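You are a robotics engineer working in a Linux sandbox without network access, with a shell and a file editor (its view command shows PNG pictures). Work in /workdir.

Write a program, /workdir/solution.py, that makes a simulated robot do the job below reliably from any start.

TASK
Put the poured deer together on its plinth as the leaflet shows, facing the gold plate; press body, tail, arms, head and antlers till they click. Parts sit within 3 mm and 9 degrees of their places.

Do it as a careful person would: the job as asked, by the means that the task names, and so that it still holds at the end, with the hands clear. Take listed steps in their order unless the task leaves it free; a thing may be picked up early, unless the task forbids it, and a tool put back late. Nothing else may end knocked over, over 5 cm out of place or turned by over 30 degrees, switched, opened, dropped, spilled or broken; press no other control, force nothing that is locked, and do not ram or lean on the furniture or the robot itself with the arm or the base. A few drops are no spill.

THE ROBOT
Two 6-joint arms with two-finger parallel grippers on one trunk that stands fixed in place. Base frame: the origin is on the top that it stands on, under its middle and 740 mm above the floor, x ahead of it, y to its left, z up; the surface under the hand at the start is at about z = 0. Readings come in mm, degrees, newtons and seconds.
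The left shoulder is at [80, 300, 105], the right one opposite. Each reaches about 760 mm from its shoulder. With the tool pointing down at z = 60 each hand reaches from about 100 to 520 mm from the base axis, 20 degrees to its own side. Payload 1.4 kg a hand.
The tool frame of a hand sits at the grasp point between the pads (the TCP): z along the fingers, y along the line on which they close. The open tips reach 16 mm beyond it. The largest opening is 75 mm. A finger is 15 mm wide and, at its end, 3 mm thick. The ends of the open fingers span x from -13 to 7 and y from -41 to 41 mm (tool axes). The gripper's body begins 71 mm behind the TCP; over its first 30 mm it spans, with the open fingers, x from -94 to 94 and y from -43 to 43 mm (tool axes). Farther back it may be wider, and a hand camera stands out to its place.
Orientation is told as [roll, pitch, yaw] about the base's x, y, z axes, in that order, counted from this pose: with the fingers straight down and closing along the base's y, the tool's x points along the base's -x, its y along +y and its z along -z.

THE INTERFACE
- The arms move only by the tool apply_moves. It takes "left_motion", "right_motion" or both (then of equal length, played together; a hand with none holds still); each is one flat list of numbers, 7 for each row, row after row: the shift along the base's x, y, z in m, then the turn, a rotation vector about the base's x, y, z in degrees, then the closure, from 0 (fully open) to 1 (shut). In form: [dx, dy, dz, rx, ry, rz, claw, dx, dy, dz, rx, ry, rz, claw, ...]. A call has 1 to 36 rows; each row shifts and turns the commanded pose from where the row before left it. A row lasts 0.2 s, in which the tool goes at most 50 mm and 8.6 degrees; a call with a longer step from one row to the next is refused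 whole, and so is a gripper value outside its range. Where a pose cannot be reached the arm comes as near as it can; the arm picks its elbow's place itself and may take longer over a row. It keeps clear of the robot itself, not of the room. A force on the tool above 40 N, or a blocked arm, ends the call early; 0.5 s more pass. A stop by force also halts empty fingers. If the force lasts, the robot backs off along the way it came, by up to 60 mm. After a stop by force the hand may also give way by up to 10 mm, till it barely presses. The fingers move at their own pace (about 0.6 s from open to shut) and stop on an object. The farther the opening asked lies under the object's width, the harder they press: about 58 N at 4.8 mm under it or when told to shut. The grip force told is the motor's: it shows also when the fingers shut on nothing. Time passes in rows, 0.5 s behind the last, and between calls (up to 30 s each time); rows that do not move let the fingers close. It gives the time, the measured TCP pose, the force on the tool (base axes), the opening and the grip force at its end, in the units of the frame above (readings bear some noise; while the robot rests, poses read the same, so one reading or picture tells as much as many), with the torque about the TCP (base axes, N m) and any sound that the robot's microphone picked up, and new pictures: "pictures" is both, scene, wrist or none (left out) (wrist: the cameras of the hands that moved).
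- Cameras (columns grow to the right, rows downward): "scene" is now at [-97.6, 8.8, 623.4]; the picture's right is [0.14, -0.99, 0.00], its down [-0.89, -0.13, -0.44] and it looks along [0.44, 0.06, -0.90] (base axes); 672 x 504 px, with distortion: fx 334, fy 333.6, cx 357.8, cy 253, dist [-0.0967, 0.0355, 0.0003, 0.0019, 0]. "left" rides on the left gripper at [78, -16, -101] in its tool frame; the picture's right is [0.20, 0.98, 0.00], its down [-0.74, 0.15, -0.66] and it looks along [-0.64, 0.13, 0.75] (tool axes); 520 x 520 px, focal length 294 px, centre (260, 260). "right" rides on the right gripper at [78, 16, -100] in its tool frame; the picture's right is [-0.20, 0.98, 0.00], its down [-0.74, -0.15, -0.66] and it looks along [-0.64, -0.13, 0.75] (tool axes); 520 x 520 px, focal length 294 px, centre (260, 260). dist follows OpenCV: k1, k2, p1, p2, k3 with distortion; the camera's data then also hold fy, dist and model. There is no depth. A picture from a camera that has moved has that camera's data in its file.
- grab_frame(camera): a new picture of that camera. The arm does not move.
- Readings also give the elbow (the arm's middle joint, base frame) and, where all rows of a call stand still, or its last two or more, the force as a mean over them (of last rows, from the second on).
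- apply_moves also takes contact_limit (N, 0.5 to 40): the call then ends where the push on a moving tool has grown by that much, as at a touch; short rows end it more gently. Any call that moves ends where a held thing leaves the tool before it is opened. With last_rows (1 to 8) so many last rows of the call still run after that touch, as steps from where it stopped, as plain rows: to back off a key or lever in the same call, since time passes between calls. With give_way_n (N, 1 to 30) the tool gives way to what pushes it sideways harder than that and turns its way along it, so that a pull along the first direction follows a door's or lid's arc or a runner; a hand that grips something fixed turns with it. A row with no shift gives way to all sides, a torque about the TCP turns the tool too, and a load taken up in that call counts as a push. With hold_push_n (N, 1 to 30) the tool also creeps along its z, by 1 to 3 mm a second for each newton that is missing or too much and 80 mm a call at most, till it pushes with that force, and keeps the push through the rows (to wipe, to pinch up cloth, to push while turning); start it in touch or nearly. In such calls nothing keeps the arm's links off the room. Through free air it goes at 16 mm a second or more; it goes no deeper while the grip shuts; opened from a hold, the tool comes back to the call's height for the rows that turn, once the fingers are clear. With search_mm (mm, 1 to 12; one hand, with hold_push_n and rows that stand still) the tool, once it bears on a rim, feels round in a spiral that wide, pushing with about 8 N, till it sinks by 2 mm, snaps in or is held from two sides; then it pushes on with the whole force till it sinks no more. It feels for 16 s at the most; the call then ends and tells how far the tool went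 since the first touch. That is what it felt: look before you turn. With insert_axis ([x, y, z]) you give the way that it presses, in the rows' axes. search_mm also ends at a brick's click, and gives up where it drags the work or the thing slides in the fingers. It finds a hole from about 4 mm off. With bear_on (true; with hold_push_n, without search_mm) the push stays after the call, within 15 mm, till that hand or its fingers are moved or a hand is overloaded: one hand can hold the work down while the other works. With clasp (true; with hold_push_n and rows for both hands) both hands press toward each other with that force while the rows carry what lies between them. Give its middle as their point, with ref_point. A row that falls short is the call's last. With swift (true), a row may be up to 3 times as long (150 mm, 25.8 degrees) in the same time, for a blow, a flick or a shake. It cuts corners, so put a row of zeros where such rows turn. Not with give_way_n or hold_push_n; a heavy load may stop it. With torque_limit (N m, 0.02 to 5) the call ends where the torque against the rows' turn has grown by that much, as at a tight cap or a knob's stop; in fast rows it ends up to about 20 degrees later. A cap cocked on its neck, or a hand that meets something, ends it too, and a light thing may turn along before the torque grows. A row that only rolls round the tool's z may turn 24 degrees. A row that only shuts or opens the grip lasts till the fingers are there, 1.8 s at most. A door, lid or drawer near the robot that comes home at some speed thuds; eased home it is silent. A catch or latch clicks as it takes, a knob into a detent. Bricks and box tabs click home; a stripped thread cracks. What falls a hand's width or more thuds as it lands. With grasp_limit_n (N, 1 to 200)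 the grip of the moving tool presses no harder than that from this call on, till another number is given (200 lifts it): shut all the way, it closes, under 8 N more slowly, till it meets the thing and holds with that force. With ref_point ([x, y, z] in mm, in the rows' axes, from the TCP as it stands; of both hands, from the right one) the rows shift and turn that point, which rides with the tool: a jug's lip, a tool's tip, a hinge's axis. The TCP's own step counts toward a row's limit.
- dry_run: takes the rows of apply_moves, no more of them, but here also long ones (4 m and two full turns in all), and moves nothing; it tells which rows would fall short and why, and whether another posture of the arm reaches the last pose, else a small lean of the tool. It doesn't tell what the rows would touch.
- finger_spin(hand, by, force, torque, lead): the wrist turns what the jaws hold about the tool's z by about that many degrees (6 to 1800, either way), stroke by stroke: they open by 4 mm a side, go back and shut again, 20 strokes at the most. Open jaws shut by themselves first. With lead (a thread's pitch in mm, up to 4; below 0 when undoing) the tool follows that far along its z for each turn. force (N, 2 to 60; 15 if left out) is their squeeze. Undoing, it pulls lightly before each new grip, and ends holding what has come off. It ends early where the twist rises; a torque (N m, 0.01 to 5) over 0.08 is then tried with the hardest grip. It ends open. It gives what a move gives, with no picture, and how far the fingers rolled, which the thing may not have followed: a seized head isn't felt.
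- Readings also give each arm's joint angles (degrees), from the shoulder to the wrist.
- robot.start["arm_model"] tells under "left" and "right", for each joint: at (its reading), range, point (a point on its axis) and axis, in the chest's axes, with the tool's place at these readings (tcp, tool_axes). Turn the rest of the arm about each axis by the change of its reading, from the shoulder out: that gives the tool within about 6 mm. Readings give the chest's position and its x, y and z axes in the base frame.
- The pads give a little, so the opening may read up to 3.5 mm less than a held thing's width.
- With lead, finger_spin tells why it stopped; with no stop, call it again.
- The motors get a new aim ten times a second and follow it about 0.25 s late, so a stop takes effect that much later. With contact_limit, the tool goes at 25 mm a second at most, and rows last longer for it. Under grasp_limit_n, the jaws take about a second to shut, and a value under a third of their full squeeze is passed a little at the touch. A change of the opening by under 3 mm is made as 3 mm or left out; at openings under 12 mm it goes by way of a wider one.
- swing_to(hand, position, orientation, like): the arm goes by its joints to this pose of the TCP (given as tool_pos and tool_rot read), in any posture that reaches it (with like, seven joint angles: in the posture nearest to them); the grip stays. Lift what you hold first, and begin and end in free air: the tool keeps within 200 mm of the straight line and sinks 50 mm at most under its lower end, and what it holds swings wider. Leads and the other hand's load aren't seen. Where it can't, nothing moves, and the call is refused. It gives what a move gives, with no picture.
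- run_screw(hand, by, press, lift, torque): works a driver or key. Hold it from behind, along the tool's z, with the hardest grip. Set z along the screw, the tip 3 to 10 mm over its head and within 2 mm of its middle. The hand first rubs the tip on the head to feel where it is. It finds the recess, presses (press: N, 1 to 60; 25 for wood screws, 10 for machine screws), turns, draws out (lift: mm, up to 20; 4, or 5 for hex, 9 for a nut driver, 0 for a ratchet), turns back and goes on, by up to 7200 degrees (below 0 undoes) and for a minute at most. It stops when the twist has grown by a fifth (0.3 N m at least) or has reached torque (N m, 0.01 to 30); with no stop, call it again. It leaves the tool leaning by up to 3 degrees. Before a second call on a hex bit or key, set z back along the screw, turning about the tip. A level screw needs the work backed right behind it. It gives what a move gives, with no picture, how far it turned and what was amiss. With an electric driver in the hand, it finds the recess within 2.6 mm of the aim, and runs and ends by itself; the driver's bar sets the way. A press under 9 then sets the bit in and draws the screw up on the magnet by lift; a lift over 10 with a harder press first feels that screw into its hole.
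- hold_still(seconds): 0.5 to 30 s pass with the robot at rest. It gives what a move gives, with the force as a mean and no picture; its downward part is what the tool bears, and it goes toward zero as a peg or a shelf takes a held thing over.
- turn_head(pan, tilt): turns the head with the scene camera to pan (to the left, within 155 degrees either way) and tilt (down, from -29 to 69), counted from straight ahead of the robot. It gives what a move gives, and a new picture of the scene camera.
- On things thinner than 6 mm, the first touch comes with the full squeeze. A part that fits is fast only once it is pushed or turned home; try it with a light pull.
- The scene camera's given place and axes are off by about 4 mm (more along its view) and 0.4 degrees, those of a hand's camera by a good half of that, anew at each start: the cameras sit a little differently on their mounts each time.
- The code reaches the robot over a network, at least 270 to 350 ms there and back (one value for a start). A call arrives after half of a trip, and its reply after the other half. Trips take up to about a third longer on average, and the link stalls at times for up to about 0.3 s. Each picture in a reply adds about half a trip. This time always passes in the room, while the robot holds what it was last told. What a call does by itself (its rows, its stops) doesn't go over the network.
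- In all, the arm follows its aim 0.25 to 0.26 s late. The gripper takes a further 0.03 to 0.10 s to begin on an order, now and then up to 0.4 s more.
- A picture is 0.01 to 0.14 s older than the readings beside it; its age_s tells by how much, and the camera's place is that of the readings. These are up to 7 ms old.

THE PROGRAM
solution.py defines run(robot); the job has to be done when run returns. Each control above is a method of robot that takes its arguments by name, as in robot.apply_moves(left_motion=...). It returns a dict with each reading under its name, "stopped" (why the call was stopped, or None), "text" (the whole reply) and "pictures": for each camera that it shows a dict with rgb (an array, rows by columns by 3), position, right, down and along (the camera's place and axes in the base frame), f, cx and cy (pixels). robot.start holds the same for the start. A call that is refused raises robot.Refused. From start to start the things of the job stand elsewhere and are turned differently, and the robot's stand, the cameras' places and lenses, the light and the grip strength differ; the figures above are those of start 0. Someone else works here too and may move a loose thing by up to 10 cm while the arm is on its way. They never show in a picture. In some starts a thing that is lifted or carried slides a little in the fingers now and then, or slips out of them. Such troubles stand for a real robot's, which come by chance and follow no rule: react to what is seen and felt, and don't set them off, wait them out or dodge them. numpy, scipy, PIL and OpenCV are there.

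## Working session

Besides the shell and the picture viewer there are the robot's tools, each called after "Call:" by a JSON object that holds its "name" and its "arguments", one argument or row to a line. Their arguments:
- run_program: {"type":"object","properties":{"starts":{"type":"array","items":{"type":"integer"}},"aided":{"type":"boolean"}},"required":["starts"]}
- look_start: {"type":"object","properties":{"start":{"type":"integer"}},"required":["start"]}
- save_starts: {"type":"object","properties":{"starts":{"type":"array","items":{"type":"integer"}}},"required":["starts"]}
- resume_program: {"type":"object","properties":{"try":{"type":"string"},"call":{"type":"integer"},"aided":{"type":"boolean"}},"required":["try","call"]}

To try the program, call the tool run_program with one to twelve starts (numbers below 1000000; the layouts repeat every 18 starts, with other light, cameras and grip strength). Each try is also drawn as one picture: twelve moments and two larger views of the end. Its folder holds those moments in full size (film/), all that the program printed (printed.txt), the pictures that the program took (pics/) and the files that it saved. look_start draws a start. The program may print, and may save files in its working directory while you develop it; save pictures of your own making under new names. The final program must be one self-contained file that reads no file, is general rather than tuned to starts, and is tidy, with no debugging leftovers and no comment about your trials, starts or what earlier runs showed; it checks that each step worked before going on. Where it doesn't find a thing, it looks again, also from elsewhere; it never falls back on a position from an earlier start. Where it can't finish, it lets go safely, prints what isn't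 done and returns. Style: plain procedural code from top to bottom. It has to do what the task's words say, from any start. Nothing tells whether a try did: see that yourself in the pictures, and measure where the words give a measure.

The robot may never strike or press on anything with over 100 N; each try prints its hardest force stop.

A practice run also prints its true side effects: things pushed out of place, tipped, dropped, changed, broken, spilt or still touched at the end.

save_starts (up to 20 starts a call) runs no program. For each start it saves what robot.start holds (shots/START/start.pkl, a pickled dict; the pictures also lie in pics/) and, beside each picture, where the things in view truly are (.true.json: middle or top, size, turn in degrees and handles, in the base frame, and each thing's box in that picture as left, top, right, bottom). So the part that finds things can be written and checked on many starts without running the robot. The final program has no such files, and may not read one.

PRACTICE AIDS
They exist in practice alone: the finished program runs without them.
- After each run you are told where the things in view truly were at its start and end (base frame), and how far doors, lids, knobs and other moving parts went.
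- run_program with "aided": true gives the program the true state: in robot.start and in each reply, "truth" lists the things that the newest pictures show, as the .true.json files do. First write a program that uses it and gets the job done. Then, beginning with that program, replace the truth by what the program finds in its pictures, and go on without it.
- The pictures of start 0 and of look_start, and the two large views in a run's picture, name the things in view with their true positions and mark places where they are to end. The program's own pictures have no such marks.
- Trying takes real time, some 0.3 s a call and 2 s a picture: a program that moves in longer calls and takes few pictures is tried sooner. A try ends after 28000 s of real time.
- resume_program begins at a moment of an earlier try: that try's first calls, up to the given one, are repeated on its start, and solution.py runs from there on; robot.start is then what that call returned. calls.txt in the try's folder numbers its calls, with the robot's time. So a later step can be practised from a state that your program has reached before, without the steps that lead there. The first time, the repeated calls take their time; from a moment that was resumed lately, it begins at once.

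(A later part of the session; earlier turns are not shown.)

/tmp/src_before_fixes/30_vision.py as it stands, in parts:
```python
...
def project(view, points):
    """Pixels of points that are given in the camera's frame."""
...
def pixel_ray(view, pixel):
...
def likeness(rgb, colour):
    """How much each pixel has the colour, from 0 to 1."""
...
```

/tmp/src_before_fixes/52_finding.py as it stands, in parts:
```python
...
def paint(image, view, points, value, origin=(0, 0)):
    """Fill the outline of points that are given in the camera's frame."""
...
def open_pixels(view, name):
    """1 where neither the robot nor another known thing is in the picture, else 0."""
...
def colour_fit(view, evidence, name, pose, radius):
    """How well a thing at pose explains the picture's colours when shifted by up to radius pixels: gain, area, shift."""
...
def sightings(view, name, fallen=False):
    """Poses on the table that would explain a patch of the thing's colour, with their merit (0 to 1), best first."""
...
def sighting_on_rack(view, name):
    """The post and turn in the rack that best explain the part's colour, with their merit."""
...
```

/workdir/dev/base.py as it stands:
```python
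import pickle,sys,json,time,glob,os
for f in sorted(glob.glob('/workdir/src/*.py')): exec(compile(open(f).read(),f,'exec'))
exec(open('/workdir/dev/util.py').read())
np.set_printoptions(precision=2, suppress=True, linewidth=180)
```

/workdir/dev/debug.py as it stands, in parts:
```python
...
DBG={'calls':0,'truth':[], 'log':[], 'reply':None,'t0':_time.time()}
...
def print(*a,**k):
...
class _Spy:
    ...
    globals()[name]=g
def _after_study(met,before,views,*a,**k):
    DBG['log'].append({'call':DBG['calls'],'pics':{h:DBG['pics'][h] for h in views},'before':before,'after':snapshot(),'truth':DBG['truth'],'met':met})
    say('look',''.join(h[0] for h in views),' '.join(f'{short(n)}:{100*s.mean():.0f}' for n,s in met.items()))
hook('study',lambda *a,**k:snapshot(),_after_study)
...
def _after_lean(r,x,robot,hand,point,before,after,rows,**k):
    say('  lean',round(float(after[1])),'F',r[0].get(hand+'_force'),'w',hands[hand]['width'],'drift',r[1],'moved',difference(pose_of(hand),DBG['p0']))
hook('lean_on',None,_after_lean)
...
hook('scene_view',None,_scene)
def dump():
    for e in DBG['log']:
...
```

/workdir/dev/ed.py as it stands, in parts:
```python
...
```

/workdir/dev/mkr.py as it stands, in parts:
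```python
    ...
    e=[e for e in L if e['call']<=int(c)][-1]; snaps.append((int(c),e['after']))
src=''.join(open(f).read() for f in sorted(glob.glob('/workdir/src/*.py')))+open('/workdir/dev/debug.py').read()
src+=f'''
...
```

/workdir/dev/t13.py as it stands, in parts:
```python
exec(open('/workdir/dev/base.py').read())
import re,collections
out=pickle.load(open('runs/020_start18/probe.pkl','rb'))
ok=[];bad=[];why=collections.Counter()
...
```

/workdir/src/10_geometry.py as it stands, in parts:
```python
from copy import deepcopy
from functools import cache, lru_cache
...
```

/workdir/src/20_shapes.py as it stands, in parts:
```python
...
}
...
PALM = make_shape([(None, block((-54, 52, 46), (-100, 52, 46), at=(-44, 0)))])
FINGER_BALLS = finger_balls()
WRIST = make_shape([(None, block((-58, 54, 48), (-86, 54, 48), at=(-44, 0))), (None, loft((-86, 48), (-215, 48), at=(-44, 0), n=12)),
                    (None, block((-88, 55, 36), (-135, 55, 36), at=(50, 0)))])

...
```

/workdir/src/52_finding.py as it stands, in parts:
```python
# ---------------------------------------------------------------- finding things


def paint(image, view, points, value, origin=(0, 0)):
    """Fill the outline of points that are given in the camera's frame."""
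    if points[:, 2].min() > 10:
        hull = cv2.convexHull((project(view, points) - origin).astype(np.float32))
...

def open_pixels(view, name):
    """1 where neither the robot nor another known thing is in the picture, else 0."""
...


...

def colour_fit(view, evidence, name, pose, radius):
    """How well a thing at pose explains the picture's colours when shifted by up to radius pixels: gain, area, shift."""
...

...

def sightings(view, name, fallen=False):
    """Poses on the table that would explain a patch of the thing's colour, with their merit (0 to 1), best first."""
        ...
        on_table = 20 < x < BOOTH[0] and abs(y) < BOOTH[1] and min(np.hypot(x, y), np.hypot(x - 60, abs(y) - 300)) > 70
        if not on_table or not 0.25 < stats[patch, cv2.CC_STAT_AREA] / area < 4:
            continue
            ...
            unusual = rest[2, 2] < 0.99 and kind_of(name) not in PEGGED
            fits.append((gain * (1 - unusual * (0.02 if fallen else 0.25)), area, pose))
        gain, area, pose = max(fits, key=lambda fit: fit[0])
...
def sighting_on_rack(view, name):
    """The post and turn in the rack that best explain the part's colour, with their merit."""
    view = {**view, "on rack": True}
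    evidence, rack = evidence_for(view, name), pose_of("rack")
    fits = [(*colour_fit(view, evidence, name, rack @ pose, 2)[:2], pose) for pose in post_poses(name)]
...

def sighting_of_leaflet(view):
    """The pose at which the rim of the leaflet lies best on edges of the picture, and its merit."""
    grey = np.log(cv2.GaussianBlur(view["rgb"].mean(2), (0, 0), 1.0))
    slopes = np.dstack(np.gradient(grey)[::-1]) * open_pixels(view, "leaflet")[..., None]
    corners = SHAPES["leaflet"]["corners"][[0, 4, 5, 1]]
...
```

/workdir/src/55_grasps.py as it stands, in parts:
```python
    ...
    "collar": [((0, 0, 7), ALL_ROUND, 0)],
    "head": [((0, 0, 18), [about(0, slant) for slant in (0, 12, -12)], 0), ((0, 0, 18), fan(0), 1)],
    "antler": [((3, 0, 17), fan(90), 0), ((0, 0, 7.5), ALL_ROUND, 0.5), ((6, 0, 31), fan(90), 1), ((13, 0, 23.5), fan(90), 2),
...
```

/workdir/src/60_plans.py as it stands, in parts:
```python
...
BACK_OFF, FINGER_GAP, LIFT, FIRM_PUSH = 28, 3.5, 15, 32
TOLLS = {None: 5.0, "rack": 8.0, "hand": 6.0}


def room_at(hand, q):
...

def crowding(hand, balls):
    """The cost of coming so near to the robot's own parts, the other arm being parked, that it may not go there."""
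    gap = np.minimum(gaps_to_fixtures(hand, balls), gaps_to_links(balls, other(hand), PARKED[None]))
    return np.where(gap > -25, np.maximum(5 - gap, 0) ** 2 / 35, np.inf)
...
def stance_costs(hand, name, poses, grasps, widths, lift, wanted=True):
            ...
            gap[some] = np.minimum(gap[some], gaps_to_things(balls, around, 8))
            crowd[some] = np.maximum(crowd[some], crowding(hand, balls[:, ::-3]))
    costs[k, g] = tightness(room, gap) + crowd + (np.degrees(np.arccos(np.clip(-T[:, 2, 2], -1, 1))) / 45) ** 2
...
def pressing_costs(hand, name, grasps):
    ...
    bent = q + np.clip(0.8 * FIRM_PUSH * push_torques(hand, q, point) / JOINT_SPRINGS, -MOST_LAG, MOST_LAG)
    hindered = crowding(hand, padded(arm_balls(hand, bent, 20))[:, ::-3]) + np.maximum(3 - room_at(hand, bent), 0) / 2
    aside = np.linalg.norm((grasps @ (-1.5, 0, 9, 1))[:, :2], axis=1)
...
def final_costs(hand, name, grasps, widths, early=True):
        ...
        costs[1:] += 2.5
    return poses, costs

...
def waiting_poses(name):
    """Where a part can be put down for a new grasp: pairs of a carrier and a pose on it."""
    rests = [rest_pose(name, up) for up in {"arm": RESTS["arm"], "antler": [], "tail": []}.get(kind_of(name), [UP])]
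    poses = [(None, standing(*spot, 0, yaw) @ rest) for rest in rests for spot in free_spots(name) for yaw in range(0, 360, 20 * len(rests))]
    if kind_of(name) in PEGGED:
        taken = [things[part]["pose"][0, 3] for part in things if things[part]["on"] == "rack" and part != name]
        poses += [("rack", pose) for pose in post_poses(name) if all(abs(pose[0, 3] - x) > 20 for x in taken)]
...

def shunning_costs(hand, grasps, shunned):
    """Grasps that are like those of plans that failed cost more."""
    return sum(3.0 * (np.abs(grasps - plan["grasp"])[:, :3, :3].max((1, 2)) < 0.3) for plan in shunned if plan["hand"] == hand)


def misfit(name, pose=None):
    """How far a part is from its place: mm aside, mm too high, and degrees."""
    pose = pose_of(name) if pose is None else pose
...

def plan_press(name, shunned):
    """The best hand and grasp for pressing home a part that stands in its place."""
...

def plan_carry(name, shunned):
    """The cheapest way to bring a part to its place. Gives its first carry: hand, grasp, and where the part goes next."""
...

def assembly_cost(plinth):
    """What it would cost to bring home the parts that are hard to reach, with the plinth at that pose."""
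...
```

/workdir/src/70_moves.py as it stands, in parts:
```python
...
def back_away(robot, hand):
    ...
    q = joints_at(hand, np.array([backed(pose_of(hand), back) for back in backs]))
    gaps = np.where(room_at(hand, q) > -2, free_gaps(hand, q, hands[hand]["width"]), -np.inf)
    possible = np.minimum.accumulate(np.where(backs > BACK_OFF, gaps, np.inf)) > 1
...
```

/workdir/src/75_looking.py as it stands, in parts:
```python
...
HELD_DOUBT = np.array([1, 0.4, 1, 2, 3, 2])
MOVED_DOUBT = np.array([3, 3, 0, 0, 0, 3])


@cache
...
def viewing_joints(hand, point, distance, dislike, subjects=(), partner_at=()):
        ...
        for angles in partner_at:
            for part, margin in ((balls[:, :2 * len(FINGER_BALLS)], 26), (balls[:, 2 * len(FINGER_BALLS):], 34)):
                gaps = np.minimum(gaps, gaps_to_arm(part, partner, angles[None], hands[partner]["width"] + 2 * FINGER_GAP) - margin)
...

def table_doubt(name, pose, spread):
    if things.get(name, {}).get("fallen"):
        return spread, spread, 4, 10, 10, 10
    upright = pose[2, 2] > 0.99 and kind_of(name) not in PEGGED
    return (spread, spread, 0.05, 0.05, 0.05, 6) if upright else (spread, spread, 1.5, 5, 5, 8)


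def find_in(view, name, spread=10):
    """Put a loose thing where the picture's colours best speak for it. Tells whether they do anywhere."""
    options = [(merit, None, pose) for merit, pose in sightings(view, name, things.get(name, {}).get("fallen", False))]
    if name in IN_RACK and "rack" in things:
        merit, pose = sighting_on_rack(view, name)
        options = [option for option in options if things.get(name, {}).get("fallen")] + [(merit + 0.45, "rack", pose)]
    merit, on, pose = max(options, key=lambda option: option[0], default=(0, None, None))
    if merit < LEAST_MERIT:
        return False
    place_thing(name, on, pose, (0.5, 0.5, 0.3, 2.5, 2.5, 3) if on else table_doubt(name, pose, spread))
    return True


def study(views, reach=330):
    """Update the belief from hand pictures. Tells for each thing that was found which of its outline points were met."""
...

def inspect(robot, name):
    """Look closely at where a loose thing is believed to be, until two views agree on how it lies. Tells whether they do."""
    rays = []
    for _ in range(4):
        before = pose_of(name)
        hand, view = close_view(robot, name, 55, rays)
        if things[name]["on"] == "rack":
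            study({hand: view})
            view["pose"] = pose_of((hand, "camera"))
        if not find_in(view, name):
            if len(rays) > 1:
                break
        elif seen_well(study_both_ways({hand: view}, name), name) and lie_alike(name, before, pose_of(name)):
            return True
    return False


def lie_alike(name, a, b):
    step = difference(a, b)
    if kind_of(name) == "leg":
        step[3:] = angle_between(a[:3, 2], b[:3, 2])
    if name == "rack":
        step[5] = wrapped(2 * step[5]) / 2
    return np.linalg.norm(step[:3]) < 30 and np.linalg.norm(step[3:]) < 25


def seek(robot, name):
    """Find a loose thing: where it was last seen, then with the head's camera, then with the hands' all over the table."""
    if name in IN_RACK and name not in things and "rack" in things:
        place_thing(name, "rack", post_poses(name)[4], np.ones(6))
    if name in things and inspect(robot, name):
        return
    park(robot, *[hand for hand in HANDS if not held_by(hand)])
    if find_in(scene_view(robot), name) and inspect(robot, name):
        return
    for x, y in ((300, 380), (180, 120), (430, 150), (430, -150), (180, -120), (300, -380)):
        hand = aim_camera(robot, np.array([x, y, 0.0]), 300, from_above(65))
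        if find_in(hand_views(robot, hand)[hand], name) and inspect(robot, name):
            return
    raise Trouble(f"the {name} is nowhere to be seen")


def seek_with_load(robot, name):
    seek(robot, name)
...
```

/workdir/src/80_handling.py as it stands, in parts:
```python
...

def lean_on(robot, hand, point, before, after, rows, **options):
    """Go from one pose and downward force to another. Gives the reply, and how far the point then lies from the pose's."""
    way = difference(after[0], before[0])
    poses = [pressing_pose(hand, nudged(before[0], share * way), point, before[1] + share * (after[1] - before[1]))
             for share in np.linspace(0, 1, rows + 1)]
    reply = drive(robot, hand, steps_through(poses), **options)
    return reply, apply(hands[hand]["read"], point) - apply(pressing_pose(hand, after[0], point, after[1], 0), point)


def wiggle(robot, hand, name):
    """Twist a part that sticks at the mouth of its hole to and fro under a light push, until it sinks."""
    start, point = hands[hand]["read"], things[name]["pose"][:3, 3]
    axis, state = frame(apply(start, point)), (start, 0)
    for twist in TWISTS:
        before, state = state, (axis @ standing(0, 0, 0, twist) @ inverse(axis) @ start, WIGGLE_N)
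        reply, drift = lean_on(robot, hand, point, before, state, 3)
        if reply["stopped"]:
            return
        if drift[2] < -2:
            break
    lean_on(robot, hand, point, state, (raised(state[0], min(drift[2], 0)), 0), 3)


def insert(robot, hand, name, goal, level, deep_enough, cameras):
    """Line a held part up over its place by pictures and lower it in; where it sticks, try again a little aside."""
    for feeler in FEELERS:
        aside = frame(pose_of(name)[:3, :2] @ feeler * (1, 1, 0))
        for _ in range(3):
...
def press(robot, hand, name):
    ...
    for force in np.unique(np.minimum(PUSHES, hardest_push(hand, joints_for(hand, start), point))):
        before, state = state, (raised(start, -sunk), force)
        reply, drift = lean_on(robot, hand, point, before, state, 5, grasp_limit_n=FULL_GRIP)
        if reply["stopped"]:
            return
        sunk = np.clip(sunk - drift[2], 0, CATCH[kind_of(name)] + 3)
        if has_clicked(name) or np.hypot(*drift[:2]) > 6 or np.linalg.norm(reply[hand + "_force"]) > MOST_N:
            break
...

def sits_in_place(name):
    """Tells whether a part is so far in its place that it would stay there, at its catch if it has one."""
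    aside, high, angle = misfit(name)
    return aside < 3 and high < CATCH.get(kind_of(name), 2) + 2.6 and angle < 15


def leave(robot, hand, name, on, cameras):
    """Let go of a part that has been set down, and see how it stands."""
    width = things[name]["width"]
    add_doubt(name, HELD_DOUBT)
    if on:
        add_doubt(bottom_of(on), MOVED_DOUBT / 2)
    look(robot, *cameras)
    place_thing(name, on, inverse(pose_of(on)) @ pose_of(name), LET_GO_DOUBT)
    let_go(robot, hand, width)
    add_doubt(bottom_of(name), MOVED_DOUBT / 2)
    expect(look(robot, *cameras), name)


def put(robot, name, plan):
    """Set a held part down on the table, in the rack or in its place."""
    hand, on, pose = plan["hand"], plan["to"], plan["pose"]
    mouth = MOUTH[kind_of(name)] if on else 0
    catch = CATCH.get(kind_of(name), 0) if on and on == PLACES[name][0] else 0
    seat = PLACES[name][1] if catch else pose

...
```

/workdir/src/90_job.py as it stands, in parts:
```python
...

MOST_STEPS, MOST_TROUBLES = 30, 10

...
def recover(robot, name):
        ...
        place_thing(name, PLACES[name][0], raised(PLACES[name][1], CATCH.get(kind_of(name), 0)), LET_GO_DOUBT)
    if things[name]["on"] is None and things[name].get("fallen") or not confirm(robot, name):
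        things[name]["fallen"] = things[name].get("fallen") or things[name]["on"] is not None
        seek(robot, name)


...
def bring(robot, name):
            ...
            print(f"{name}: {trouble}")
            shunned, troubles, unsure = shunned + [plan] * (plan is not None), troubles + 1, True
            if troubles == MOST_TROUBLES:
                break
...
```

```bash
cd /workdir && export OMP_NUM_THREADS=1 OPENBLAS_NUM_THREADS=1 && python - <<'E'
exec(open('dev/ed.py').read())
sub('src/60_plans.py','crowding(hand, balls[:, ::-3])','crowding(hand, balls)')
sub('src/60_plans.py','crowding(hand, padded(arm_balls(hand, bent, 20))[:, ::-3])','crowding(hand, padded(arm_balls(hand, bent, 20)))')
sub('src/60_plans.py','''    gap = np.minimum(gaps_to_fixtures(hand, balls), gaps_to_links''','''    balls = np.concatenate([balls[:, :ON_FINGERS:6], balls[:, ON_FINGERS:]], 1)
    gap = np.minimum(gaps_to_fixtures(hand, balls), gaps_to_links''')
sub('src/20_shapes.py','FINGER_BALLS = finger_balls()\n','FINGER_BALLS = finger_balls()\nON_FINGERS = 2 * len(FINGER_BALLS)\n')
sub('src/52_finding.py','2 * len(FINGER_BALLS)','ON_FINGERS')
sub('src/75_looking.py','2 * len(FINGER_BALLS)','ON_FINGERS')
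sub('src/60_plans.py','''{"arm": RESTS["arm"], "antler": [], "tail": []}''','''{"arm": RESTS["arm"], "antler": RESTS["antler"], "tail": []}''')
between('src/60_plans.py','def shunning_costs','def misfit','''def shunning_costs(hand, grasps, shunned):
    """Grasps that are like those of plans that failed cost more."""
    turns = [np.linalg.norm((grasps - plan["grasp"])[:, :3, :3], axis=(1, 2)) for plan in shunned if plan["hand"] == hand]
    return sum(4.0 * np.exp(-(turned_by / 0.7) ** 2) for turned_by in turns)


''')
between('src/60_plans.py','def plan_carry','def assembly_cost','''@lru_cache(maxsize=2)
def passing_table(name, giver):
    """What passing a part costs, by the taker's grasp and the giver's, as far as worked out. The last grasp is the held one."""
    return np.full((len(grasps_of(name)[0]) + 1,) * 2, np.nan, np.float32)


def fill_passing_table(name, giver, grasps, widths, giving, taking):
    table = passing_table(name, giver)
    giving = giving[np.isnan(table[np.ix_(taking, giving)]).any(0)]
    for some in (giving[i:i + 200] for i in range(0, len(giving), 200)):
        table[np.ix_(taking, some)] = passing_costs(giver, grasps, widths, some, taking).T


def move_costs(ends, stays, tolls, passes, dislike):
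    """For each hand, move and grasp: what it costs to bring the part home by way of that move.

    The moves are, in this order: to the ends of the way, to the stops on it, and into each grasp of the other hand.
    Also gives what the rest costs for a hand that takes a grasp.
    """
    costs = ends
    for _ in range(5):
        ahead = {hand: costs[hand].min(0) + dislike[hand] for hand in HANDS}
        after = np.min([(stays[hand] + ahead[hand]).min(1) for hand in HANDS], axis=0) + tolls
        passed = {hand: passes[hand] + (ahead[other(hand)][:, None] + TOLLS["hand"]).astype(np.float32) for hand in HANDS}
        costs = {hand: np.vstack([ends[hand], stays[hand] + after[:, None], np.fmin(passed[hand], np.inf)], dtype=np.float32) for hand in HANDS}
    return costs, {hand: costs[hand].min(0) + dislike[hand] for hand in HANDS}


def best_start(costs):
    """The hand and the number of the grasp that cost least."""
    hand = min(HANDS, key=lambda hand: costs[hand].min())
    return hand, costs[hand].argmin()


def plan_carry(name, shunned):
    """The cheapest way to bring a part to its place. Gives its first carry: hand, grasp, and where the part goes next."""
    grasps, widths, dislike = grasps_of(name)
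    holder, stops = things[name]["on"], waiting_poses(name)
    grasps, widths = np.concatenate([grasps, [inverse(things[name]["pose"])]]), np.r_[widths, things[name].get("width", 0)]
    dislike = {hand: np.r_[dislike, np.inf] + shunning_costs(hand, grasps, shunned) for hand in HANDS}
    start, ends, stays, passes = {}, {}, {}, {}
    for hand in HANDS:
        if holder in HANDS:
            start[hand] = np.r_[np.full(len(grasps) - 1, np.inf), 0 if hand == holder else np.inf]
        else:
            start[hand] = stance_costs(hand, name, [pose_of(name)], grasps, widths, lift_for(name))[0] + dislike[hand]
        finals, ends[hand] = final_costs(hand, name, grasps, widths)
        ends[hand] += shunning_costs(hand, grasps, shunned)
        stays[hand], passes[hand] = np.full((len(stops), len(grasps)), np.inf), passing_table(name, hand)
        passes[hand][:, -1] = np.nan
    moves = [(PLACES[name][0], pose) for pose in finals] + stops
    tolls, depth, plan = np.array([TOLLS[on] for on, _ in stops]), 0, None

    for _ in range(40):
        costs, ahead = move_costs(ends, stays, tolls, passes, dislike)
        totals = {hand: start[hand] + costs[hand].min(0) for hand in HANDS}
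        least = min(total.min() for total in totals.values())
        if depth < len(GOOD_ENOUGH) and least > GOOD_ENOUGH[depth]:
            for hand in HANDS:
                if depth < 2:
                    wanted = np.isfinite(start[hand]) | np.isfinite(ahead[hand]) | (depth > 0)
                    stays[hand] = stance_costs(hand, name, [pose_of(on) @ pose for on, pose in stops], grasps, widths, LIFT, wanted)
                if depth > 0:
                    takers = cheapest(ahead[other(hand)], 40 if depth < 3 else 300)
                    fill_passing_table(name, hand, grasps, widths, np.arange(len(grasps) - 1), takers)
                fill_passing_table(name, hand, grasps, widths, cheapest(start[hand], 80), cheapest(ahead[other(hand)], 400))
            depth += 1
            continue
        if not np.isfinite(least):
            break
        (hand, number), way = best_start(totals), []
        while len(way) < 6:
            move = costs[hand][:, number].argmin()
            way.append({"hand": hand, "grasp": grasps[number], "width": widths[number], "cost": least})
            if move < len(moves):
                way[-1].update(to=moves[move][0], pose=moves[move][1])
                if move < len(finals):
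                    return way[0]
                hand, number = best_start({each: stays[each][move - len(finals)] + ahead[each] for each in HANDS})
                continue
            pair = [number, move - len(moves)]
            meeting = meeting_pose(name, hand, grasps[pair], widths[pair])
            if meeting is None:
                alike = [np.linalg.norm((grasps - grasps[g])[:, :3, :3], axis=(1, 2)) < 0.35 for g in pair]
                passes[hand] = np.where(np.outer(alike[1], alike[0]), np.inf, passes[hand])
                break
            hand, number = other(hand), pair[1]
            way[-1].update(to=hand, pose=meeting, hold=grasps[number], span=widths[number])
    return None


''')
sub('src/60_plans.py','''TOLLS = {None: 5.0, "rack": 8.0, "hand": 6.0}
''','''TOLLS = {None: 5.0, "rack": 8.0, "hand": 6.0}
GOOD_ENOUGH = (6.5, 12, 16, 20, 23)  # costs under which no wider search for a plan is worth while
''')
E
sed -n '/^def plan_carry/,/^def assembly/p' src/60_plans.py | head -5
```

```text
def plan_carry(name, shunned):
    """The cheapest way to bring a part to its place. Gives its first carry: hand, grasp, and where the part goes next."""
    grasps, widths, dislike = grasps_of(name)
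    holder, stops = things[name]["on"], waiting_poses(name)
    grasps, widths = np.concatenate([grasps, [inverse(things[name]["pose"])]]), np.r_[widths, things[name].get("width", 0)]
```

```bash
cd /workdir && export OMP_NUM_THREADS=1 OPENBLAS_NUM_THREADS=1 && python - <<'E'
exec(open('dev/ed.py').read())
sub('src/60_plans.py','''        table[np.ix_(taking, some)] = passing_costs(giver, grasps, widths, some, taking).T
''','''        cells = np.ix_(taking, some)
        table[cells] = np.fmax(table[cells], passing_costs(giver, grasps, widths, some, taking).T)
''')
sub('src/60_plans.py','''passes[hand] = np.where(np.outer(alike[1], alike[0]), np.inf, passes[hand])''','''passes[hand][np.ix_(alike[1], alike[0])] = np.inf''')
E
cat > dev/sim.py <<'E'
exec(open('/workdir/dev/base.py').read())
def walk(name,rng,noise=1.0):
    """follow plans with noisy grasps; returns text"""
    txt=''; shunned=[]
    def jit(): return rng.normal(0,1,6)*(0.5,0.1,0.5,0.6,1.0,0.6)*noise
    for k in range(12):
        t0=time.time(); p=plan_carry(name,shunned); dt=time.time()-t0
        if p is None: return txt+' FAIL'
        ti=lambda P:int(angle_between((P@p['grasp'])[:3,2],-UP))
        if dt>25: txt+=f'[{dt:.0f}s]'
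        if things[name]['on'] not in HANDS:
            txt+=f" ({p['cost']:.0f}){p['hand'][0].upper()}{ti(pose_of(name))}"
            place_thing(name,p['hand'],nudged(inverse(p['grasp']),jit()),np.ones(6)); things[name]['width']=p['width']; continue
        if p['to'] in HANDS:
            place_thing(name,p['to'],nudged(inverse(p['hold']),jit()),np.ones(6)); things[name]['width']=p['span']; txt+='>'+p['to'][0].upper(); continue
        done=p['to']==PLACES[name][0]
        txt+=f">{'' if done else (p['to'] or 'table')[0]}{ti(pose_of(p['to'])@p['pose'])}"+('^' if done and p['pose'][2,3]>PLACES[name][1][2,3]+1 else '')
        place_thing(name,p['to'],p['pose'],np.ones(6))
        if done:
            if txt[-1]=='^' and kind_of(name) in CATCH:
                p=plan_press(name,[]); txt+=' NOPRESS' if p is None else f" p{p['hand'][0].upper()}{ti(pose_of(name))}({p['cost']:.0f})"
            return txt
    return txt+' LOOP'
def setup(s,rng=None):
    st=pickle.load(open(f'/workdir/shots/{s}/start.pkl','rb')); start_belief(st)
    for n,(on,T) in truth_all(start_truth(s)).items(): place_thing(n,on,T,np.ones(6))
    for n in ('body','first leg','second leg'):
        if n not in things: place_thing(n,None,standing(650,500),np.ones(6))
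    if rng is not None:
        for h in HANDS: belief['mean'][hands[h]['slot'][:12]]=rng.normal(0,1,12)*ARM_DOUBT[:12]*0.8
if __name__=='__main__':
  for s in map(int,sys.argv[2:]):
    rng=np.random.default_rng(s+100*int(sys.argv[1])); setup(s,rng); line=[]; t0=time.time()
    c0=assembly_cost(pose_of('plinth')); p=plan_plinth(); head=f'{c0:.0f}'
    if p: head+=f"->{assembly_cost(p['pose']):.0f} {difference(p['pose'],pose_of('plinth'))[[0,1,5]].round()} {int(time.time()-t0)}s"; place_thing('plinth',None,p['pose'],np.ones(6))
    for name in PLACES:
        if name in things and pose_of(name)[0,3]!=650: line.append(''.join(w[:2] for w in name.split())+walk(name,rng))
        place_thing(name,*PLACES[name],np.ones(6))
    print(s,head,'|'.join(line),int(time.time()-t0),flush=True)
E
(python dev/sim.py 0 10 1 2 14 15 3 11 0 4 > /tmp/sim_a.txt 2>&1 &) ; timeout 570 python dev/sim.py 0 5 6 7 8 9 12 13 16 17 > /tmp/sim_b.txt 2>&1; cat /tmp/sim_a.txt /tmp/sim_b.txt
```

```text
10 6 file (0)L0>1|sele (0)L0>0|bo (4)R29>29|ta (11)R0>r0 (3)L19>20|orar (9)R16>L>28|grar (12)R10>L>29|co (2)L7>7|he (0)L9>8|goan[64s] (24)R0>L>t5 (10)R20>L>30|blan (16)R59>L>59^ pL30(1) 103
1 6 file (0)L0>0|sele (0)L0>1|bo (2)L14>13|ta (10)R14>r15 (1)L29>30|orar (11)R7>L>10^ pL9(7)|grar (9)R6>L>19|co (2)L7>5|he (2)L9>10|goan (15)L50>R>74^ pL19(1)|blan (9)R9>r9 (1)L19>19 24
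5 6 file (1)L14>15|sele (0)L0>1|bo (0)L0>1|ta (2)L0>0|orar (9)L7>R>32|grar (9)R10>L>29|co (9)L14>t16 (1)L0>0|he (0)L9>10|goan (1)R29>28|blan (11)R0>r0 (3)L29>30 29
6 5 file (0)L0>1|sele (0)L0>1|bo (1)L14>15|ta (2)R14>14|orar (9)L7>R>19|grar (9)R6>L>28|co (2)R7>6|he (1)L19>21|goan (1)R19>19|blan (10)R9>r9 (2)L29>30 17
7 15->7 [ 27. -27.   0.] 8s file (0)L0>0|sele (0)L0>1|bo (1)L0>0|ta (4)L22>22|orar (10)R13>L>31|grar (9)R10>L>20|co (8)R0>t0 (2)L7>7|he (2)L9>11|goan (8)L45>44^ pL29(1)|blan (10)R0>r1 (2)L29>30 26
8 6 file (0)L0>1|bo (0)L14>15|ta (1)L0>1|orar (14)L2>R>41^ pL9(2)|grar (11)R14>L>31|co (3)L14>16|he (0)L9>11|goan (1)L19>21|blan (10)R0>r0 (1)L19>18 24
9 7 file (0)R14>15|sele (2)L29>31|bo (1)R14>15|ta (1)R0>0|orar (14)R7>L>40^ pR9(2)|grar (10)L19>R>30|co (4)R22>22^|he (1)R29>30|goan (1)R19>20|blan (13)R14>r14 (1)R29>29 26
12 4 file (0)L0>0|sele (0)L0>0|bo (0)L0>1|ta (0)R0>0|orar (9)L16>R>31|grar (9)R6>L>29|co (6)R22>21|he (1)L9>9|goan (1)R19>20|blan (10)R9>r10 (2)L39>37 21
13 7 file (0)L0>1|sele (0)L0>0|bo (5)R45>43^ pL0(1)|ta (5)R27>28|orar (9)R7>L>29|grar (11)R10>L>28|co (2)L7>7|he (0)L11>13|goan (1)L29>28|blan (12)R0>r0 (1)L29>31 14
16 8 file (1)R29>30|sele (0)L0>2|bo (1)L14>15|ta (3)R22>22|orar (9)L7>R>30|grar (9)R6>L>30|co (3)L14>16|he (1)L19>18|goan (2)R39>40|blan (10)R0>r2 (2)L39>38 16
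17 9 file (0)L14>12|sele (0)L0>0|bo (1)L14>15|ta (11)R0>r1 (2)L14>14|orar (10)R7>L>40|grar (9)R10>L>29|co (3)L7>6|he (6)L9>t10 (0)L15>14|goan (12)R14>r14 (2)L29>30|blan (5)L50>48^ pL39(1) 24
```

```bash
sleep 200; cat /tmp/sim_a.txt
```

```text
10 6 file (0)L0>1|sele (0)L0>0|bo (4)R29>29|ta (11)R0>r0 (3)L19>20|orar (9)R16>L>28|grar (12)R10>L>29|co (2)L7>7|he (0)L9>8|goan[64s] (24)R0>L>t5 (10)R20>L>30|blan (16)R59>L>59^ pL30(1) 103
1 6 file (0)L0>0|sele (0)L0>1|bo (2)L14>13|ta (10)R14>r15 (1)L29>30|orar (11)R7>L>10^ pL9(7)|grar (9)R6>L>19|co (2)L7>5|he (2)L9>10|goan (15)L50>R>74^ pL19(1)|blan (9)R9>r9 (1)L19>19 24
2 37->12 [ 38.   0. -22.] 4s file (0)L0>1|sele (0)L0>0|bo (3)L14>14|ta (10)R0>r0 (2)R29>30|orar (10)R7>L>10|grar (10)R16>86^ pL0(4)|co (8)R0>t1 (2)L7>8|he (6)L0>t1 (1)L15>15|goan (16)R0>r1 (7)L45>45^ pL19(7)|blan[46s] (21)R0>L>t5 (8)R5>90^ pL29(1) 95
14 7 file (0)L0>1|sele (0)L0>1|bo (1)L14>15|ta (9)R0>r0 (1)R29>30|orar (9)R7>L>29|grar (11)R10>L>40|co (3)L14>14|he (5)L0>t1 (0)L15>16|goan (3)R39>40|blan (16)R50>L>73^ pL29(1) 34
15 6 file (0)R14>14|sele (0)L0>0|bo (1)L14>16|ta (9)R0>r1 (1)R29>28|orar (9)R16>L>29|co (18)L29>t29 (3)R14>15|he (1)R19>19|goan (16)R0>L>R>30|blan (2)R40>39 50
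3 9 file (0)R14>15|sele (0)R0>0|bo (0)L0>1|ta (2)R14>16^ pR22(3)|orar (10)R7>L>9|grar[48s] (23)L6>t9 (9)R10>L>31|co (1)L0>0|he (0)L9>8|goan (10)R14>16|blan (11)R0>r0 (2)L19>19 82
```

```bash
cd /workdir && cat /tmp/sim_a.txt | tail -3; export OMP_NUM_THREADS=1 OPENBLAS_NUM_THREADS=1 && python - <<'E'
exec(open('dev/ed.py').read())
sub('src/10_geometry.py','from copy import deepcopy','import re\nfrom copy import deepcopy')
# --- finding
between('src/52_finding.py','def open_pixels','def colour_fit','''def open_pixels(view, covers):
    """1 where neither the robot nor one of the covers (thing, piece) is in the picture, else 0."""
    back, taken = inverse(view["pose"]), np.zeros(view["rgb"].shape[:2], np.uint8)
    poses = poses_without()
    for name, piece in covers:
        paint(taken, view, apply(back @ poses[name], SHAPES[name]["corners"][piece["index"]]), 1)
    for hand in HANDS:
        for shape, _, T in fingers_of(hand):
            corners = apply(back @ pose_of(hand) @ T, shape["corners"])
            for piece in shape["pieces"]:
                paint(taken, view, corners[piece["index"]], 1)
        for *centre, radius in np.vstack([balls_now(hand)[ON_FINGERS:], (*arm_base(hand), 50)]):
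            centre = apply(back, centre)
            if centre[2] > 1.5 * radius and np.hypot(*centre[:2]) < 1.6 * centre[2]:
                size = radius * view["focal"][0] / centre[2]
                cv2.circle(taken, tuple(np.round(project(view, centre)).astype(int).tolist()), int(size), 1, -1)
    return 1.0 - cv2.dilate(taken, np.ones((3, 3), np.uint8)).astype(np.float32)


def pieces_without(*names):
    return [(name, piece) for name in things if name not in names for piece in SHAPES[name]["pieces"]]


def has_fallen(name):
    return things.get(name, {}).get("fallen", False)


def evidence_for(view, name, ground=None):
    """For each colour of a thing, how far each pixel speaks for it (up to 0.5) or against it. Other things but the ground hide it."""
    covers, main = pieces_without(name, ground), colour_of(name)
    free = open_pixels(view, covers)
    colours = dict.fromkeys(piece["colour"] for piece in SHAPES[name]["pieces"] if piece["colour"] != "steel")
    likes = {colour: likeness(view["rgb"], colour or main) for colour in colours}
    if "white" in likes:
        grey = view["rgb"].max(2)
        around = cv2.medianBlur(np.clip(grey * 128, 0, 255).astype(np.uint8), 51) / 128
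        likes["white"] = np.clip(likes["white"] * 3, 0, 1) * np.clip((grey / (around + 0.02) - 1) / 0.2, 0, 1)
    evidence = {colour: free * (like - 0.5) * (1 if colour else -1) for colour, like in likes.items()}
    if has_fallen(name):
        unmistakable = open_pixels(view, [cover for cover in covers if cover[1]["colour"] in (None, main, *LOOK_ALIKE.get(main, ()))])
        evidence[main] += (1 - free) * unmistakable * np.maximum(likes[main] - 0.5, 0)
    return {colour: image.astype(np.float32) for colour, image in evidence.items()}


''')
sub('src/52_finding.py','''# ---------------------------------------------------------------- finding things

''','''# ---------------------------------------------------------------- finding things

LOOK_ALIKE = {"gold": ("orange", "brass"), "orange": ("gold", "brass", "wood"), "pink": ("red",), "red": ("pink",),
              "teal": ("blue", "green"), "green": ("teal",), "purple": ("blue", "pink"), "blue": ("purple",), "white": ("steel",)}

''')
sub('src/52_finding.py','def sightings(view, name, fallen=False):','def sightings(view, name):')
sub('src/52_finding.py','''        if not on_table or not 0.25 < stats[patch, cv2.CC_STAT_AREA] / area < 4:''','''        if not on_table or not 0.25 < stats[patch, cv2.CC_STAT_AREA] / area < 6:''')
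sub('src/52_finding.py','(0.02 if fallen else 0.25)','(0.02 if has_fallen(name) else 0.25)')
sub('src/52_finding.py','''    view = {**view, "on rack": True}
    evidence, rack = evidence_for(view, name), pose_of("rack")''','''    evidence, rack = evidence_for(view, name, "rack"), pose_of("rack")''')
sub('src/52_finding.py','open_pixels(view, "leaflet")','open_pixels(view, pieces_without("leaflet"))')
sub('src/52_finding.py','def sighting_of_leaflet','''def crossing(views, pixels):
    """The point that lies nearest to the lines of sight through a pixel of each view."""
    eyes, rays = np.array([(view["pose"][:3, 3], pixel_ray(view, pixel)) for view, pixel in zip(views, pixels)]).transpose(1, 0, 2)
    across = np.eye(3) - rays[:, :, None] * rays[:, None]
    return np.linalg.lstsq(np.vstack(across), np.einsum("nij,nj->ni", across, eyes).ravel(), rcond=None)[0]


def fit_in_space(views, name, R, middle, reach):
    """How well a part turned by R explains all the views when shifted by up to reach mm: gain (mm^2), R and its middle."""
    pose, gain, pixels = frame(middle, R) @ frame(-middle_of(name, np.eye(4))), 0, []
    for view in views:
        point = apply(inverse(view["pose"]), middle)
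        scale = view["focal"][0] / max(point[2], 50)
        best, _, shift = colour_fit(view, view["evidence"], name, pose, int(reach * scale) + 1)
        gain += max(best, 0) / scale ** 2
        pixels.append(project(view, point) + shift)
    return gain, R, crossing(views, pixels)


def sightings_in_space(views, name):
    """The poses, any way up and at any height, that explain the colours in several views best and are unlike each other."""
    chance, middle = np.random.default_rng(0), crossing(views, [view["spot"] for view in views])
    turns = [about(2, yaw) @ rest_pose(name, up)[:3, :3] for up in RESTS[kind_of(name)] for yaw in range(0, 360, 20)]
    fits = [fit_in_space(views, name, R, middle, 12) for R in [*turns, *Rotation.random(700, random_state=chance).as_matrix()]]
    for keep, swing, reach in ((24, 10, 6), (16, 7, 4), (12, 4, 2.5), (8, 2, 2)):
        starts, fits = unlike_fits(name, fits)[:keep], []
        for _, R, middle in starts:
            fit = fit_in_space(views, name, R, middle, reach)
            for _ in range(10):
                trial = fit_in_space(views, name, turn(chance.normal(0, swing, 3)) @ fit[1], fit[2], reach)
                fit = max(fit, trial, key=lambda fit: fit[0])
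            fits.append(fit)
    fits = unlike_fits(name, fits)[:4]
    return [frame(middle, R) @ frame(-middle_of(name, np.eye(4))) for gain, R, middle in fits if gain >= 0.8 * fits[0][0]]


def unlike_fits(name, fits):
    """The fits, best first, without those that are turned much like a better one."""
    kept = []
    for fit in sorted(fits, key=lambda fit: -fit[0])[:150]:
        if not any(lie_alike(name, frame(R=fit[1]), frame(R=better[1])) for better in kept):
            kept.append(fit)
    return kept


def lie_alike(name, a, b):
    step = difference(a, b)
    if kind_of(name) == "leg":
        step[3:] = angle_between(a[:3, 2], b[:3, 2]), 0, 0
    if name == "rack":
        step[5] = wrapped(2 * step[5]) / 2
    return np.linalg.norm(step[:3]) < 30 and np.linalg.norm(step[3:]) < 25


def sighting_of_leaflet''')
# --- looking
between('src/75_looking.py','def table_doubt','def study(','''def table_doubt(name, pose, spread):
    upright = pose[2, 2] > 0.99 and kind_of(name) not in PEGGED
    return (spread, spread, 0.05, 0.05, 0.05, 6) if upright else (spread, spread, 1.5, 5, 5, 8)


def find_in(view, name, spread=10):
    """Put a loose thing where the picture's colours best speak for it. Tells whether they do anywhere."""
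    if name in IN_RACK and not has_fallen(name):
        merit, pose = sighting_on_rack(view, name) if "rack" in things else (-1, None)
        if merit > -0.12:
            place_thing(name, "rack", pose, (0.5, 0.5, 0.3, 2.5, 2.5, 3))
        return merit > -0.12
    for merit, pose in sightings(view, name)[:1]:
        if merit > (0.15 if has_fallen(name) else LEAST_MERIT):
            place_thing(name, None, pose, table_doubt(name, pose, spread))
            return True
    return False


''')
between('src/75_looking.py','def inspect(','def seek_with_load','''def inspect(robot, name):
    """Look closely at where a loose thing is believed to be, until two views agree on how it lies. Tells whether they do."""
    if has_fallen(name):
        return inspect_fallen(robot, name)
    rays = []
    for _ in range(4):
        before = pose_of(name)
        hand, view = close_view(robot, name, 55, rays)
        if things[name]["on"] == "rack":
            study({hand: view})
            view["pose"] = pose_of((hand, "camera"))
        if not find_in(view, name):
            if len(rays) > 1:
                break
        elif seen_well(study_both_ways({hand: view}, name), name) and lie_alike(name, before, pose_of(name)):
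            return True
    return False


def study_again(before, views, name, pose):
    """Return to an earlier belief, put a part at pose, and study pictures taken since. Gives the share of its outline met in each."""
    return_to(before)
    place_thing(name, None, pose, FALLEN_DOUBT)
    shares = []
    for view in views:
        for hand in HANDS:
            hands[hand].update(view["arms"][hand])
        shares.append(np.mean(study({view["hand"]: view}).get(name, 0.35)))
    return np.array(shares)


def inspect_fallen(robot, name):
    """Look from several sides at where a part has fallen, until one pose fits all the pictures. Tells whether one does."""
    before, rays, views = copy_of_belief(), [], []
    while len(views) < 6 and len(rays) < len(views) + 2 + (len(views) > 0):
        hand, view = close_view(robot, name, 50, rays)
        if not find_in(view, name):
            continue
        view.update(hand=hand, evidence=evidence_for(view, name), spot=project(view, apply(inverse(view["pose"]), middle_of(name, pose_of(name)))),
                    arms={each: {key: hands[each][key] for key in ("read", "width")} for each in HANDS})
        views.append(view)
        if len(views) > 1:
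            things[name]["pose"][:3, 3] += crossing(views[-2:], [view["spot"] for view in views[-2:]]) - middle_of(name, pose_of(name))
        if len(views) > 2:
            trials = [(study_again(before, views[-4:], name, pose), copy_of_belief()) for pose in sightings_in_space(views[-4:], name)]
            shares, after = max(trials, key=lambda trial: trial[0].mean())
            return_to(after)
            if np.sort(shares)[1:].mean() > 0.9 - 0.05 * len(views):
                return True
    return False


def seek(robot, name):
    """Find a loose thing: where it was last seen, then with the head's camera, then with the hands' all over the table."""
    if name in IN_RACK and name not in things and "rack" in things:
        place_thing(name, "rack", post_poses(name)[4], np.ones(6))
    if name in things and inspect(robot, name):
        return
    park(robot, *[hand for hand in HANDS if not held_by(hand)])
    if find_in(scene_view(robot), name) and inspect(robot, name):
        return
    if name in PLACES and name in things and not has_fallen(name):
        mark_fallen(name)
        return seek(robot, name)
    for x, y in ((300, 380), (180, 120), (430, 150), (430, -150), (180, -120), (300, -380)):
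        hand = aim_camera(robot, np.array([x, y, 0.0]), 300, from_above(65))
        if find_in(hand_views(robot, hand)[hand], name) and inspect(robot, name):
            return
    raise Trouble(f"the {name} is nowhere to be seen")


''')
sub('src/75_looking.py','MOVED_DOUBT = np.array([3, 3, 0, 0, 0, 3])\n','MOVED_DOUBT = np.array([3, 3, 0, 0, 0, 3])\nFALLEN_DOUBT = np.array([2.5, 2.5, 2.5, 6, 6, 6])\n')
sub('src/55_grasps.py','''((0, 0, 18), fan(0), 1)],''','''((0, 0, 18), fan(0), 1),
             ((0, 0, 23), fan(0, lean=90), 1)],''')
# --- handling
between('src/80_handling.py','def lean_on','def insert','''def lean_on(robot, hand, point, before, after, rows, **options):
    """Go from one state, a pose and a downward force, toward another.

    Gives the reply, the state that was reached, and how far the point then lies from where that state has it.
    """
    way = difference(after[0], before[0])
    states = [(nudged(before[0], share * way), before[1] + share * (after[1] - before[1])) for share in np.linspace(0, 1, rows + 1)]
    reply = drive(robot, hand, steps_through([pressing_pose(hand, T, point, force) for T, force in states]), **options)
    short_row = re.search(r"out of reach\\D*(\\d+)", reply["text"])
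    state = states[int(short_row[1]) - 1] if short_row else after
    return reply, state, apply(hands[hand]["read"], point) - apply(pressing_pose(hand, state[0], point, state[1], 0), point)


def wiggle(robot, hand, name):
    """Twist a part that sticks at the mouth of its hole to and fro under a light push, until it sinks."""
    start, point = hands[hand]["read"], things[name]["pose"][:3, 3]
    axis, state = frame(apply(start, point)), (start, 0)
    for twist in TWISTS:
        reply, state, drift = lean_on(robot, hand, point, state, (axis @ standing(0, 0, 0, twist) @ inverse(axis) @ start, WIGGLE_N), 3)
        if reply["stopped"]:
            return
        if drift[2] < -2:
            break
    lean_on(robot, hand, point, state, (raised(state[0], min(drift[2], 0)), 0), 3)


''')
sub('src/80_handling.py','''        before, state = state, (raised(start, -sunk), force)
        reply, drift = lean_on(robot, hand, point, before, state, 5, grasp_limit_n=FULL_GRIP)
''','''        reply, state, drift = lean_on(robot, hand, point, state, (raised(start, -sunk), force), 5, grasp_limit_n=FULL_GRIP)
''')
sub('src/80_handling.py','''        if has_clicked(name) or np.hypot(*drift[:2]) > 6 or''','''        if has_clicked(name) or state[1] < force or np.hypot(*drift[:2]) > 6 or''')
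between('src/80_handling.py','def leave','def put','''def leave(robot, hand, name, on, cameras):
    """Let go of a part that has been set down, and see how it stands."""
    width = things[name]["width"]
    add_doubt(name, HELD_DOUBT)
    if on:
        add_doubt(bottom_of(on), MOVED_DOUBT / 2)
    if has_clicked(name):
        place_thing(name, *PLACES[name], SEATED_DOUBT)
    look(robot, *cameras)
    if not has_clicked(name):
        place_thing(name, on, inverse(pose_of(on)) @ pose_of(name), LET_GO_DOUBT)
    let_go(robot, hand, width)
    add_doubt(bottom_of(name), MOVED_DOUBT / 2)
    seen = look(robot, *cameras)
    if not has_clicked(name):
        expect(seen, name)


''')
sub('src/70_moves.py','gaps = np.where(room_at(hand, q) > -2, free_gaps','gaps = np.where(room_at(hand, q) > 0.5, free_gaps')
sub('src/90_job.py','''        things[name]["fallen"] = things[name].get("fallen") or things[name]["on"] is not None
        seek(robot, name)
''','''        things[name]["fallen"] = has_fallen(name) or things[name]["on"] is not None
        seek(robot, name)
        if name in PLACES and sits_in_place(name):
            place_thing(name, PLACES[name][0], inverse(pose_of(PLACES[name][0])) @ pose_of(name), LET_GO_DOUBT)
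''')
sub('src/90_job.py','things[name]["on"] is None and things[name].get("fallen") or','things[name]["on"] is None and has_fallen(name) or')
sub('src/90_job.py','MOST_STEPS, MOST_TROUBLES = 30, 10','MOST_STEPS, MOST_TROUBLES = 45, 16')
sub('src/90_job.py','''            shunned, troubles, unsure = shunned + [plan] * (plan is not None), troubles + 1, True
            if troubles == MOST_TROUBLES:''','''            shunned, troubles, unsure = shunned + [plan] * (plan is not None), troubles + (1 if plan else 3), True
            if troubles >= MOST_TROUBLES:''')
sub('dev/debug.py',"'drift',r[1]","'drift',r[2]")
E
grep -n "fallen" src/*.py | cut -c1-170
```

```text
11 20->13 [  0. -38.  22.] 7s file (0)L0>1|sele (0)L0>0|bo (1)L14>15|ta (2)L14>13|orar (9)L7>R>18|grar (10)L19>R>31|co (8)R0>t1 (2)L7>6|he (6)L0>t0 (1)R29>31|goan (5)R40>39^ pR29(2)|blan (15)L70>R>62^ pR40(8) 30
0 5 file (2)R29>29|sele (0)L0>0|bo (1)R14>13|ta (0)R0>1|orar (9)L7>R>18|grar (10)R12>L>30|co (2)R7>6|he (5)L23>23|goan (1)R19>19|blan (4)L50>50 14
4 6 file (1)L14>14|sele (0)L0>0|bo (1)L0>0|ta (2)R0>0|orar (9)R7>L>29|grar (10)L6>R>32|co (2)L0>1|he (8)R23>23|goan (1)R29>28|blan (15)R0>L>R>29 28
src/52_finding.py:39:def has_fallen(name):
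src/52_finding.py:40:    return things.get(name, {}).get("fallen", False)
src/52_finding.py:54:    if has_fallen(name):
src/52_finding.py:131:            fits.append((gain * (1 - unusual * (0.02 if has_fallen(name) else 0.25)), area, pose))
src/70_moves.py:19:def mark_fallen(name):
src/70_moves.py:22:    things[name].update(fallen=True, fell_from=pose_of(name))
src/70_moves.py:38:            mark_fallen(name)
src/75_looking.py:69:    if name in IN_RACK and not has_fallen(name):
src/75_looking.py:75:        if merit > (0.15 if has_fallen(name) else LEAST_MERIT):
src/75_looking.py:179:    if has_fallen(name):
src/75_looking.py:180:        return inspect_fallen(robot, name)
src/75_looking.py:208:def inspect_fallen(robot, name):
src/75_looking.py:209:    """Look from several sides at where a part has fallen, until one pose fits all the pictures. Tells whether one does."""
src/75_looking.py:238:    if name in PLACES and name in things and not has_fallen(name):
src/75_looking.py:239:        mark_fallen(name)
src/80_handling.py:37:    things[name].update(width=width, fallen=False)
src/80_handling.py:266:            mark_fallen(name)
src/90_job.py:53:    if things[name]["on"] is None and has_fallen(name) or not confirm(robot, name):
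src/90_job.py:54:        things[name]["fallen"] = has_fallen(name) or things[name]["on"] is not None
```

```bash
cd /workdir && export OMP_NUM_THREADS=1 OPENBLAS_NUM_THREADS=1 && python - <<'E'
exec(open('dev/ed.py').read())
sub('src/75_looking.py','''    if name in IN_RACK and not has_fallen(name):
''','''    if name in IN_RACK and (name not in things or things[name]["on"] == "rack" and not has_fallen(name)):
''')
sub('src/75_looking.py','''            if np.sort(shares)[1:].mean() > 0.9 - 0.05 * len(views):
                return True
    return False
''','''            if np.sort(shares)[1:].mean() > 0.9 - 0.05 * len(views):
                lodge(name)
                return True
    return False


def lodge(name):
    """Note it if a part has fallen into its place or into a post of the rack."""
    posts = [pose_of("rack") @ post for post in post_poses(name)] if name in IN_RACK else []
    in_post = any(np.linalg.norm(difference(pose_of(name), post) * (1, 1, 1, 0.3, 0.3, 0.3)) < 5 for post in posts)
    if in_post or sits_in_place(name):
        on = "rack" if in_post else PLACES[name][0]
        place_thing(name, on, inverse(pose_of(on)) @ pose_of(name), HELD_DOUBT)
        things[name]["fallen"] = False
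''')
sub('src/90_job.py','''        if name in PLACES and sits_in_place(name):
            place_thing(name, PLACES[name][0], inverse(pose_of(PLACES[name][0])) @ pose_of(name), LET_GO_DOUBT)
''','')
between('src/80_handling.py','def sits_in_place','def leave','')
sub('src/60_plans.py','def plan_press','''def sits_in_place(name):
    """Tells whether a part is so far in its place that it would stay there, at its catch if it has one."""
    if PLACES[name][0] not in things:
        return False
    aside, high, angle = misfit(name)
    return aside < 3 and -3 < high < CATCH.get(kind_of(name), 2) + 2.6 and angle < 15


def plan_press''')
between('src/60_plans.py','        taken = [things[part]','    return poses','''        others = np.array([apply(inverse(pose_of("rack")), pose[:3, 3]) for pose in poses_without(name).values()])
        poses += [("rack", pose) for pose in post_poses(name) if np.linalg.norm(others - pose[:3, 3], axis=1).min() > 25]
''')
E
cat > dev/drop.py <<'E'
_run=run
_rng=None; _dropped=set(); _follow=follow
DROP=['first leg','body','tail','orange arm','collar','head','gold antler','blue antler']
def follow(robot,hand,q):
    name=held_by(hand)
    if name in DROP and name not in _dropped and len(q)>=10 and _tb.extract_stack()[-2].name=='travel':
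        _dropped.add(name); n=_rng.integers(3,len(q))
        _follow(robot,hand,q[:n]); say('DROP',name,'from',pose_of(name)[:3,3],'up',pose_of(name)[2,:3])
        hands[hand]['closure']=float(1-(things[name]['width']+8)/75); drive(robot,hand,[REST]*4)
        hands[hand]['closure']=1.0; drive(robot,hand,[REST]*4)
        raise Trouble('forced drop')
    return _follow(robot,hand,q)
def _after_fallen(r,t,robot,name):
    tr=[(x['centre'],x.get('tilt'),x.get('yaw')) for x in DBG['truth'] if kind_of(name) in x['name'] and np.linalg.norm(np.array(x['centre'])-middle_of(name,pose_of(name)))<40]
    say('FALLEN',name,r,middle_of(name,pose_of(name)),'up',pose_of(name)[2,:3].round(2).tolist(),'tilt',int(angle_between(pose_of(name)[:3,2],UP)),'low',round(apply(pose_of(name),SHAPES[name]['corners'])[:,2].min(),1),things[name]['on'],'truth',tr,f'{_time.process_time()-t:.0f}s')
hook('inspect_fallen',lambda *a:_time.process_time(),_after_fallen)
def run(robot):
    global _rng
    _rng=np.random.default_rng(int(abs(robot.start['left_tool_pos'][2]*10+robot.start['right_tool_pos'][2]*1000)))
    try: _run(_Spy(robot))
    except Exception: say(_tb.format_exc()); raise
    finally: dump()
E
python - <<'E'
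exec(open('/workdir/dev/ed.py').read())
sub('dev/debug.py','''def _after_study(met,before,views,*a,**k):
''','''def _after_study(met,before,views,*a,**k):
    if DBG.get('replay'): return
''')
sub('dev/debug.py','''def dump():''','''def _pre_again(before,views,name,pose): DBG['replay']=True
def _post_again(r,x,before,views,name,pose):
    DBG['replay']=False; say('  again',name,r.round(2).tolist(),'up',pose_of(name)[2,:3].round(2).tolist(),'moved',difference(pose_of(name),pose))
hook('study_again',_pre_again,_post_again)
def _hv(views,x,robot,*c):
    if _tb.extract_stack()[-4].name=='inspect_fallen':
        DBG['log'].append({'call':DBG['calls'],'pics':{h:DBG['pics'][h] for h in views},'before':snapshot(),'after':snapshot(),'truth':DBG['truth'],'met':{},'fallen':True})
hook('hand_views',None,_hv)
def dump():''')
E
dev/mk.sh drop; python - <<'E'
exec(open('/workdir/dev/logs.py').read())
L=load(26,'start10')
print([(e['call'],list(e['pics'])) for e in L if 556<e['call']<635])
E
```

```text
2544 solution.py
[(557, ['right']), (561, ['left']), (564, ['left']), (569, ['left']), (576, ['left']), (579, ['right']), (579, ['right']), (581, ['right']), (581, ['right']), (583, ['right']), (583, ['right']), (587, ['right']), (587, ['right']), (589, ['right']), (589, ['right']), (591, ['right']), (591, ['right']), (593, ['right']), (593, ['right']), (605, ['right']), (605, ['right']), (607, ['right']), (607, ['right']), (609, ['right']), (609, ['right']), (611, ['right']), (611, ['right']), (615, ['right']), (615, ['right']), (617, ['right']), (617, ['right']), (619, ['right']), (619, ['right']), (621, ['right']), (621, ['right']), (625, ['right']), (625, ['right']), (627, ['right']), (627, ['right']), (629, ['right']), (629, ['right']), (631, ['right']), (631, ['right'])]
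```

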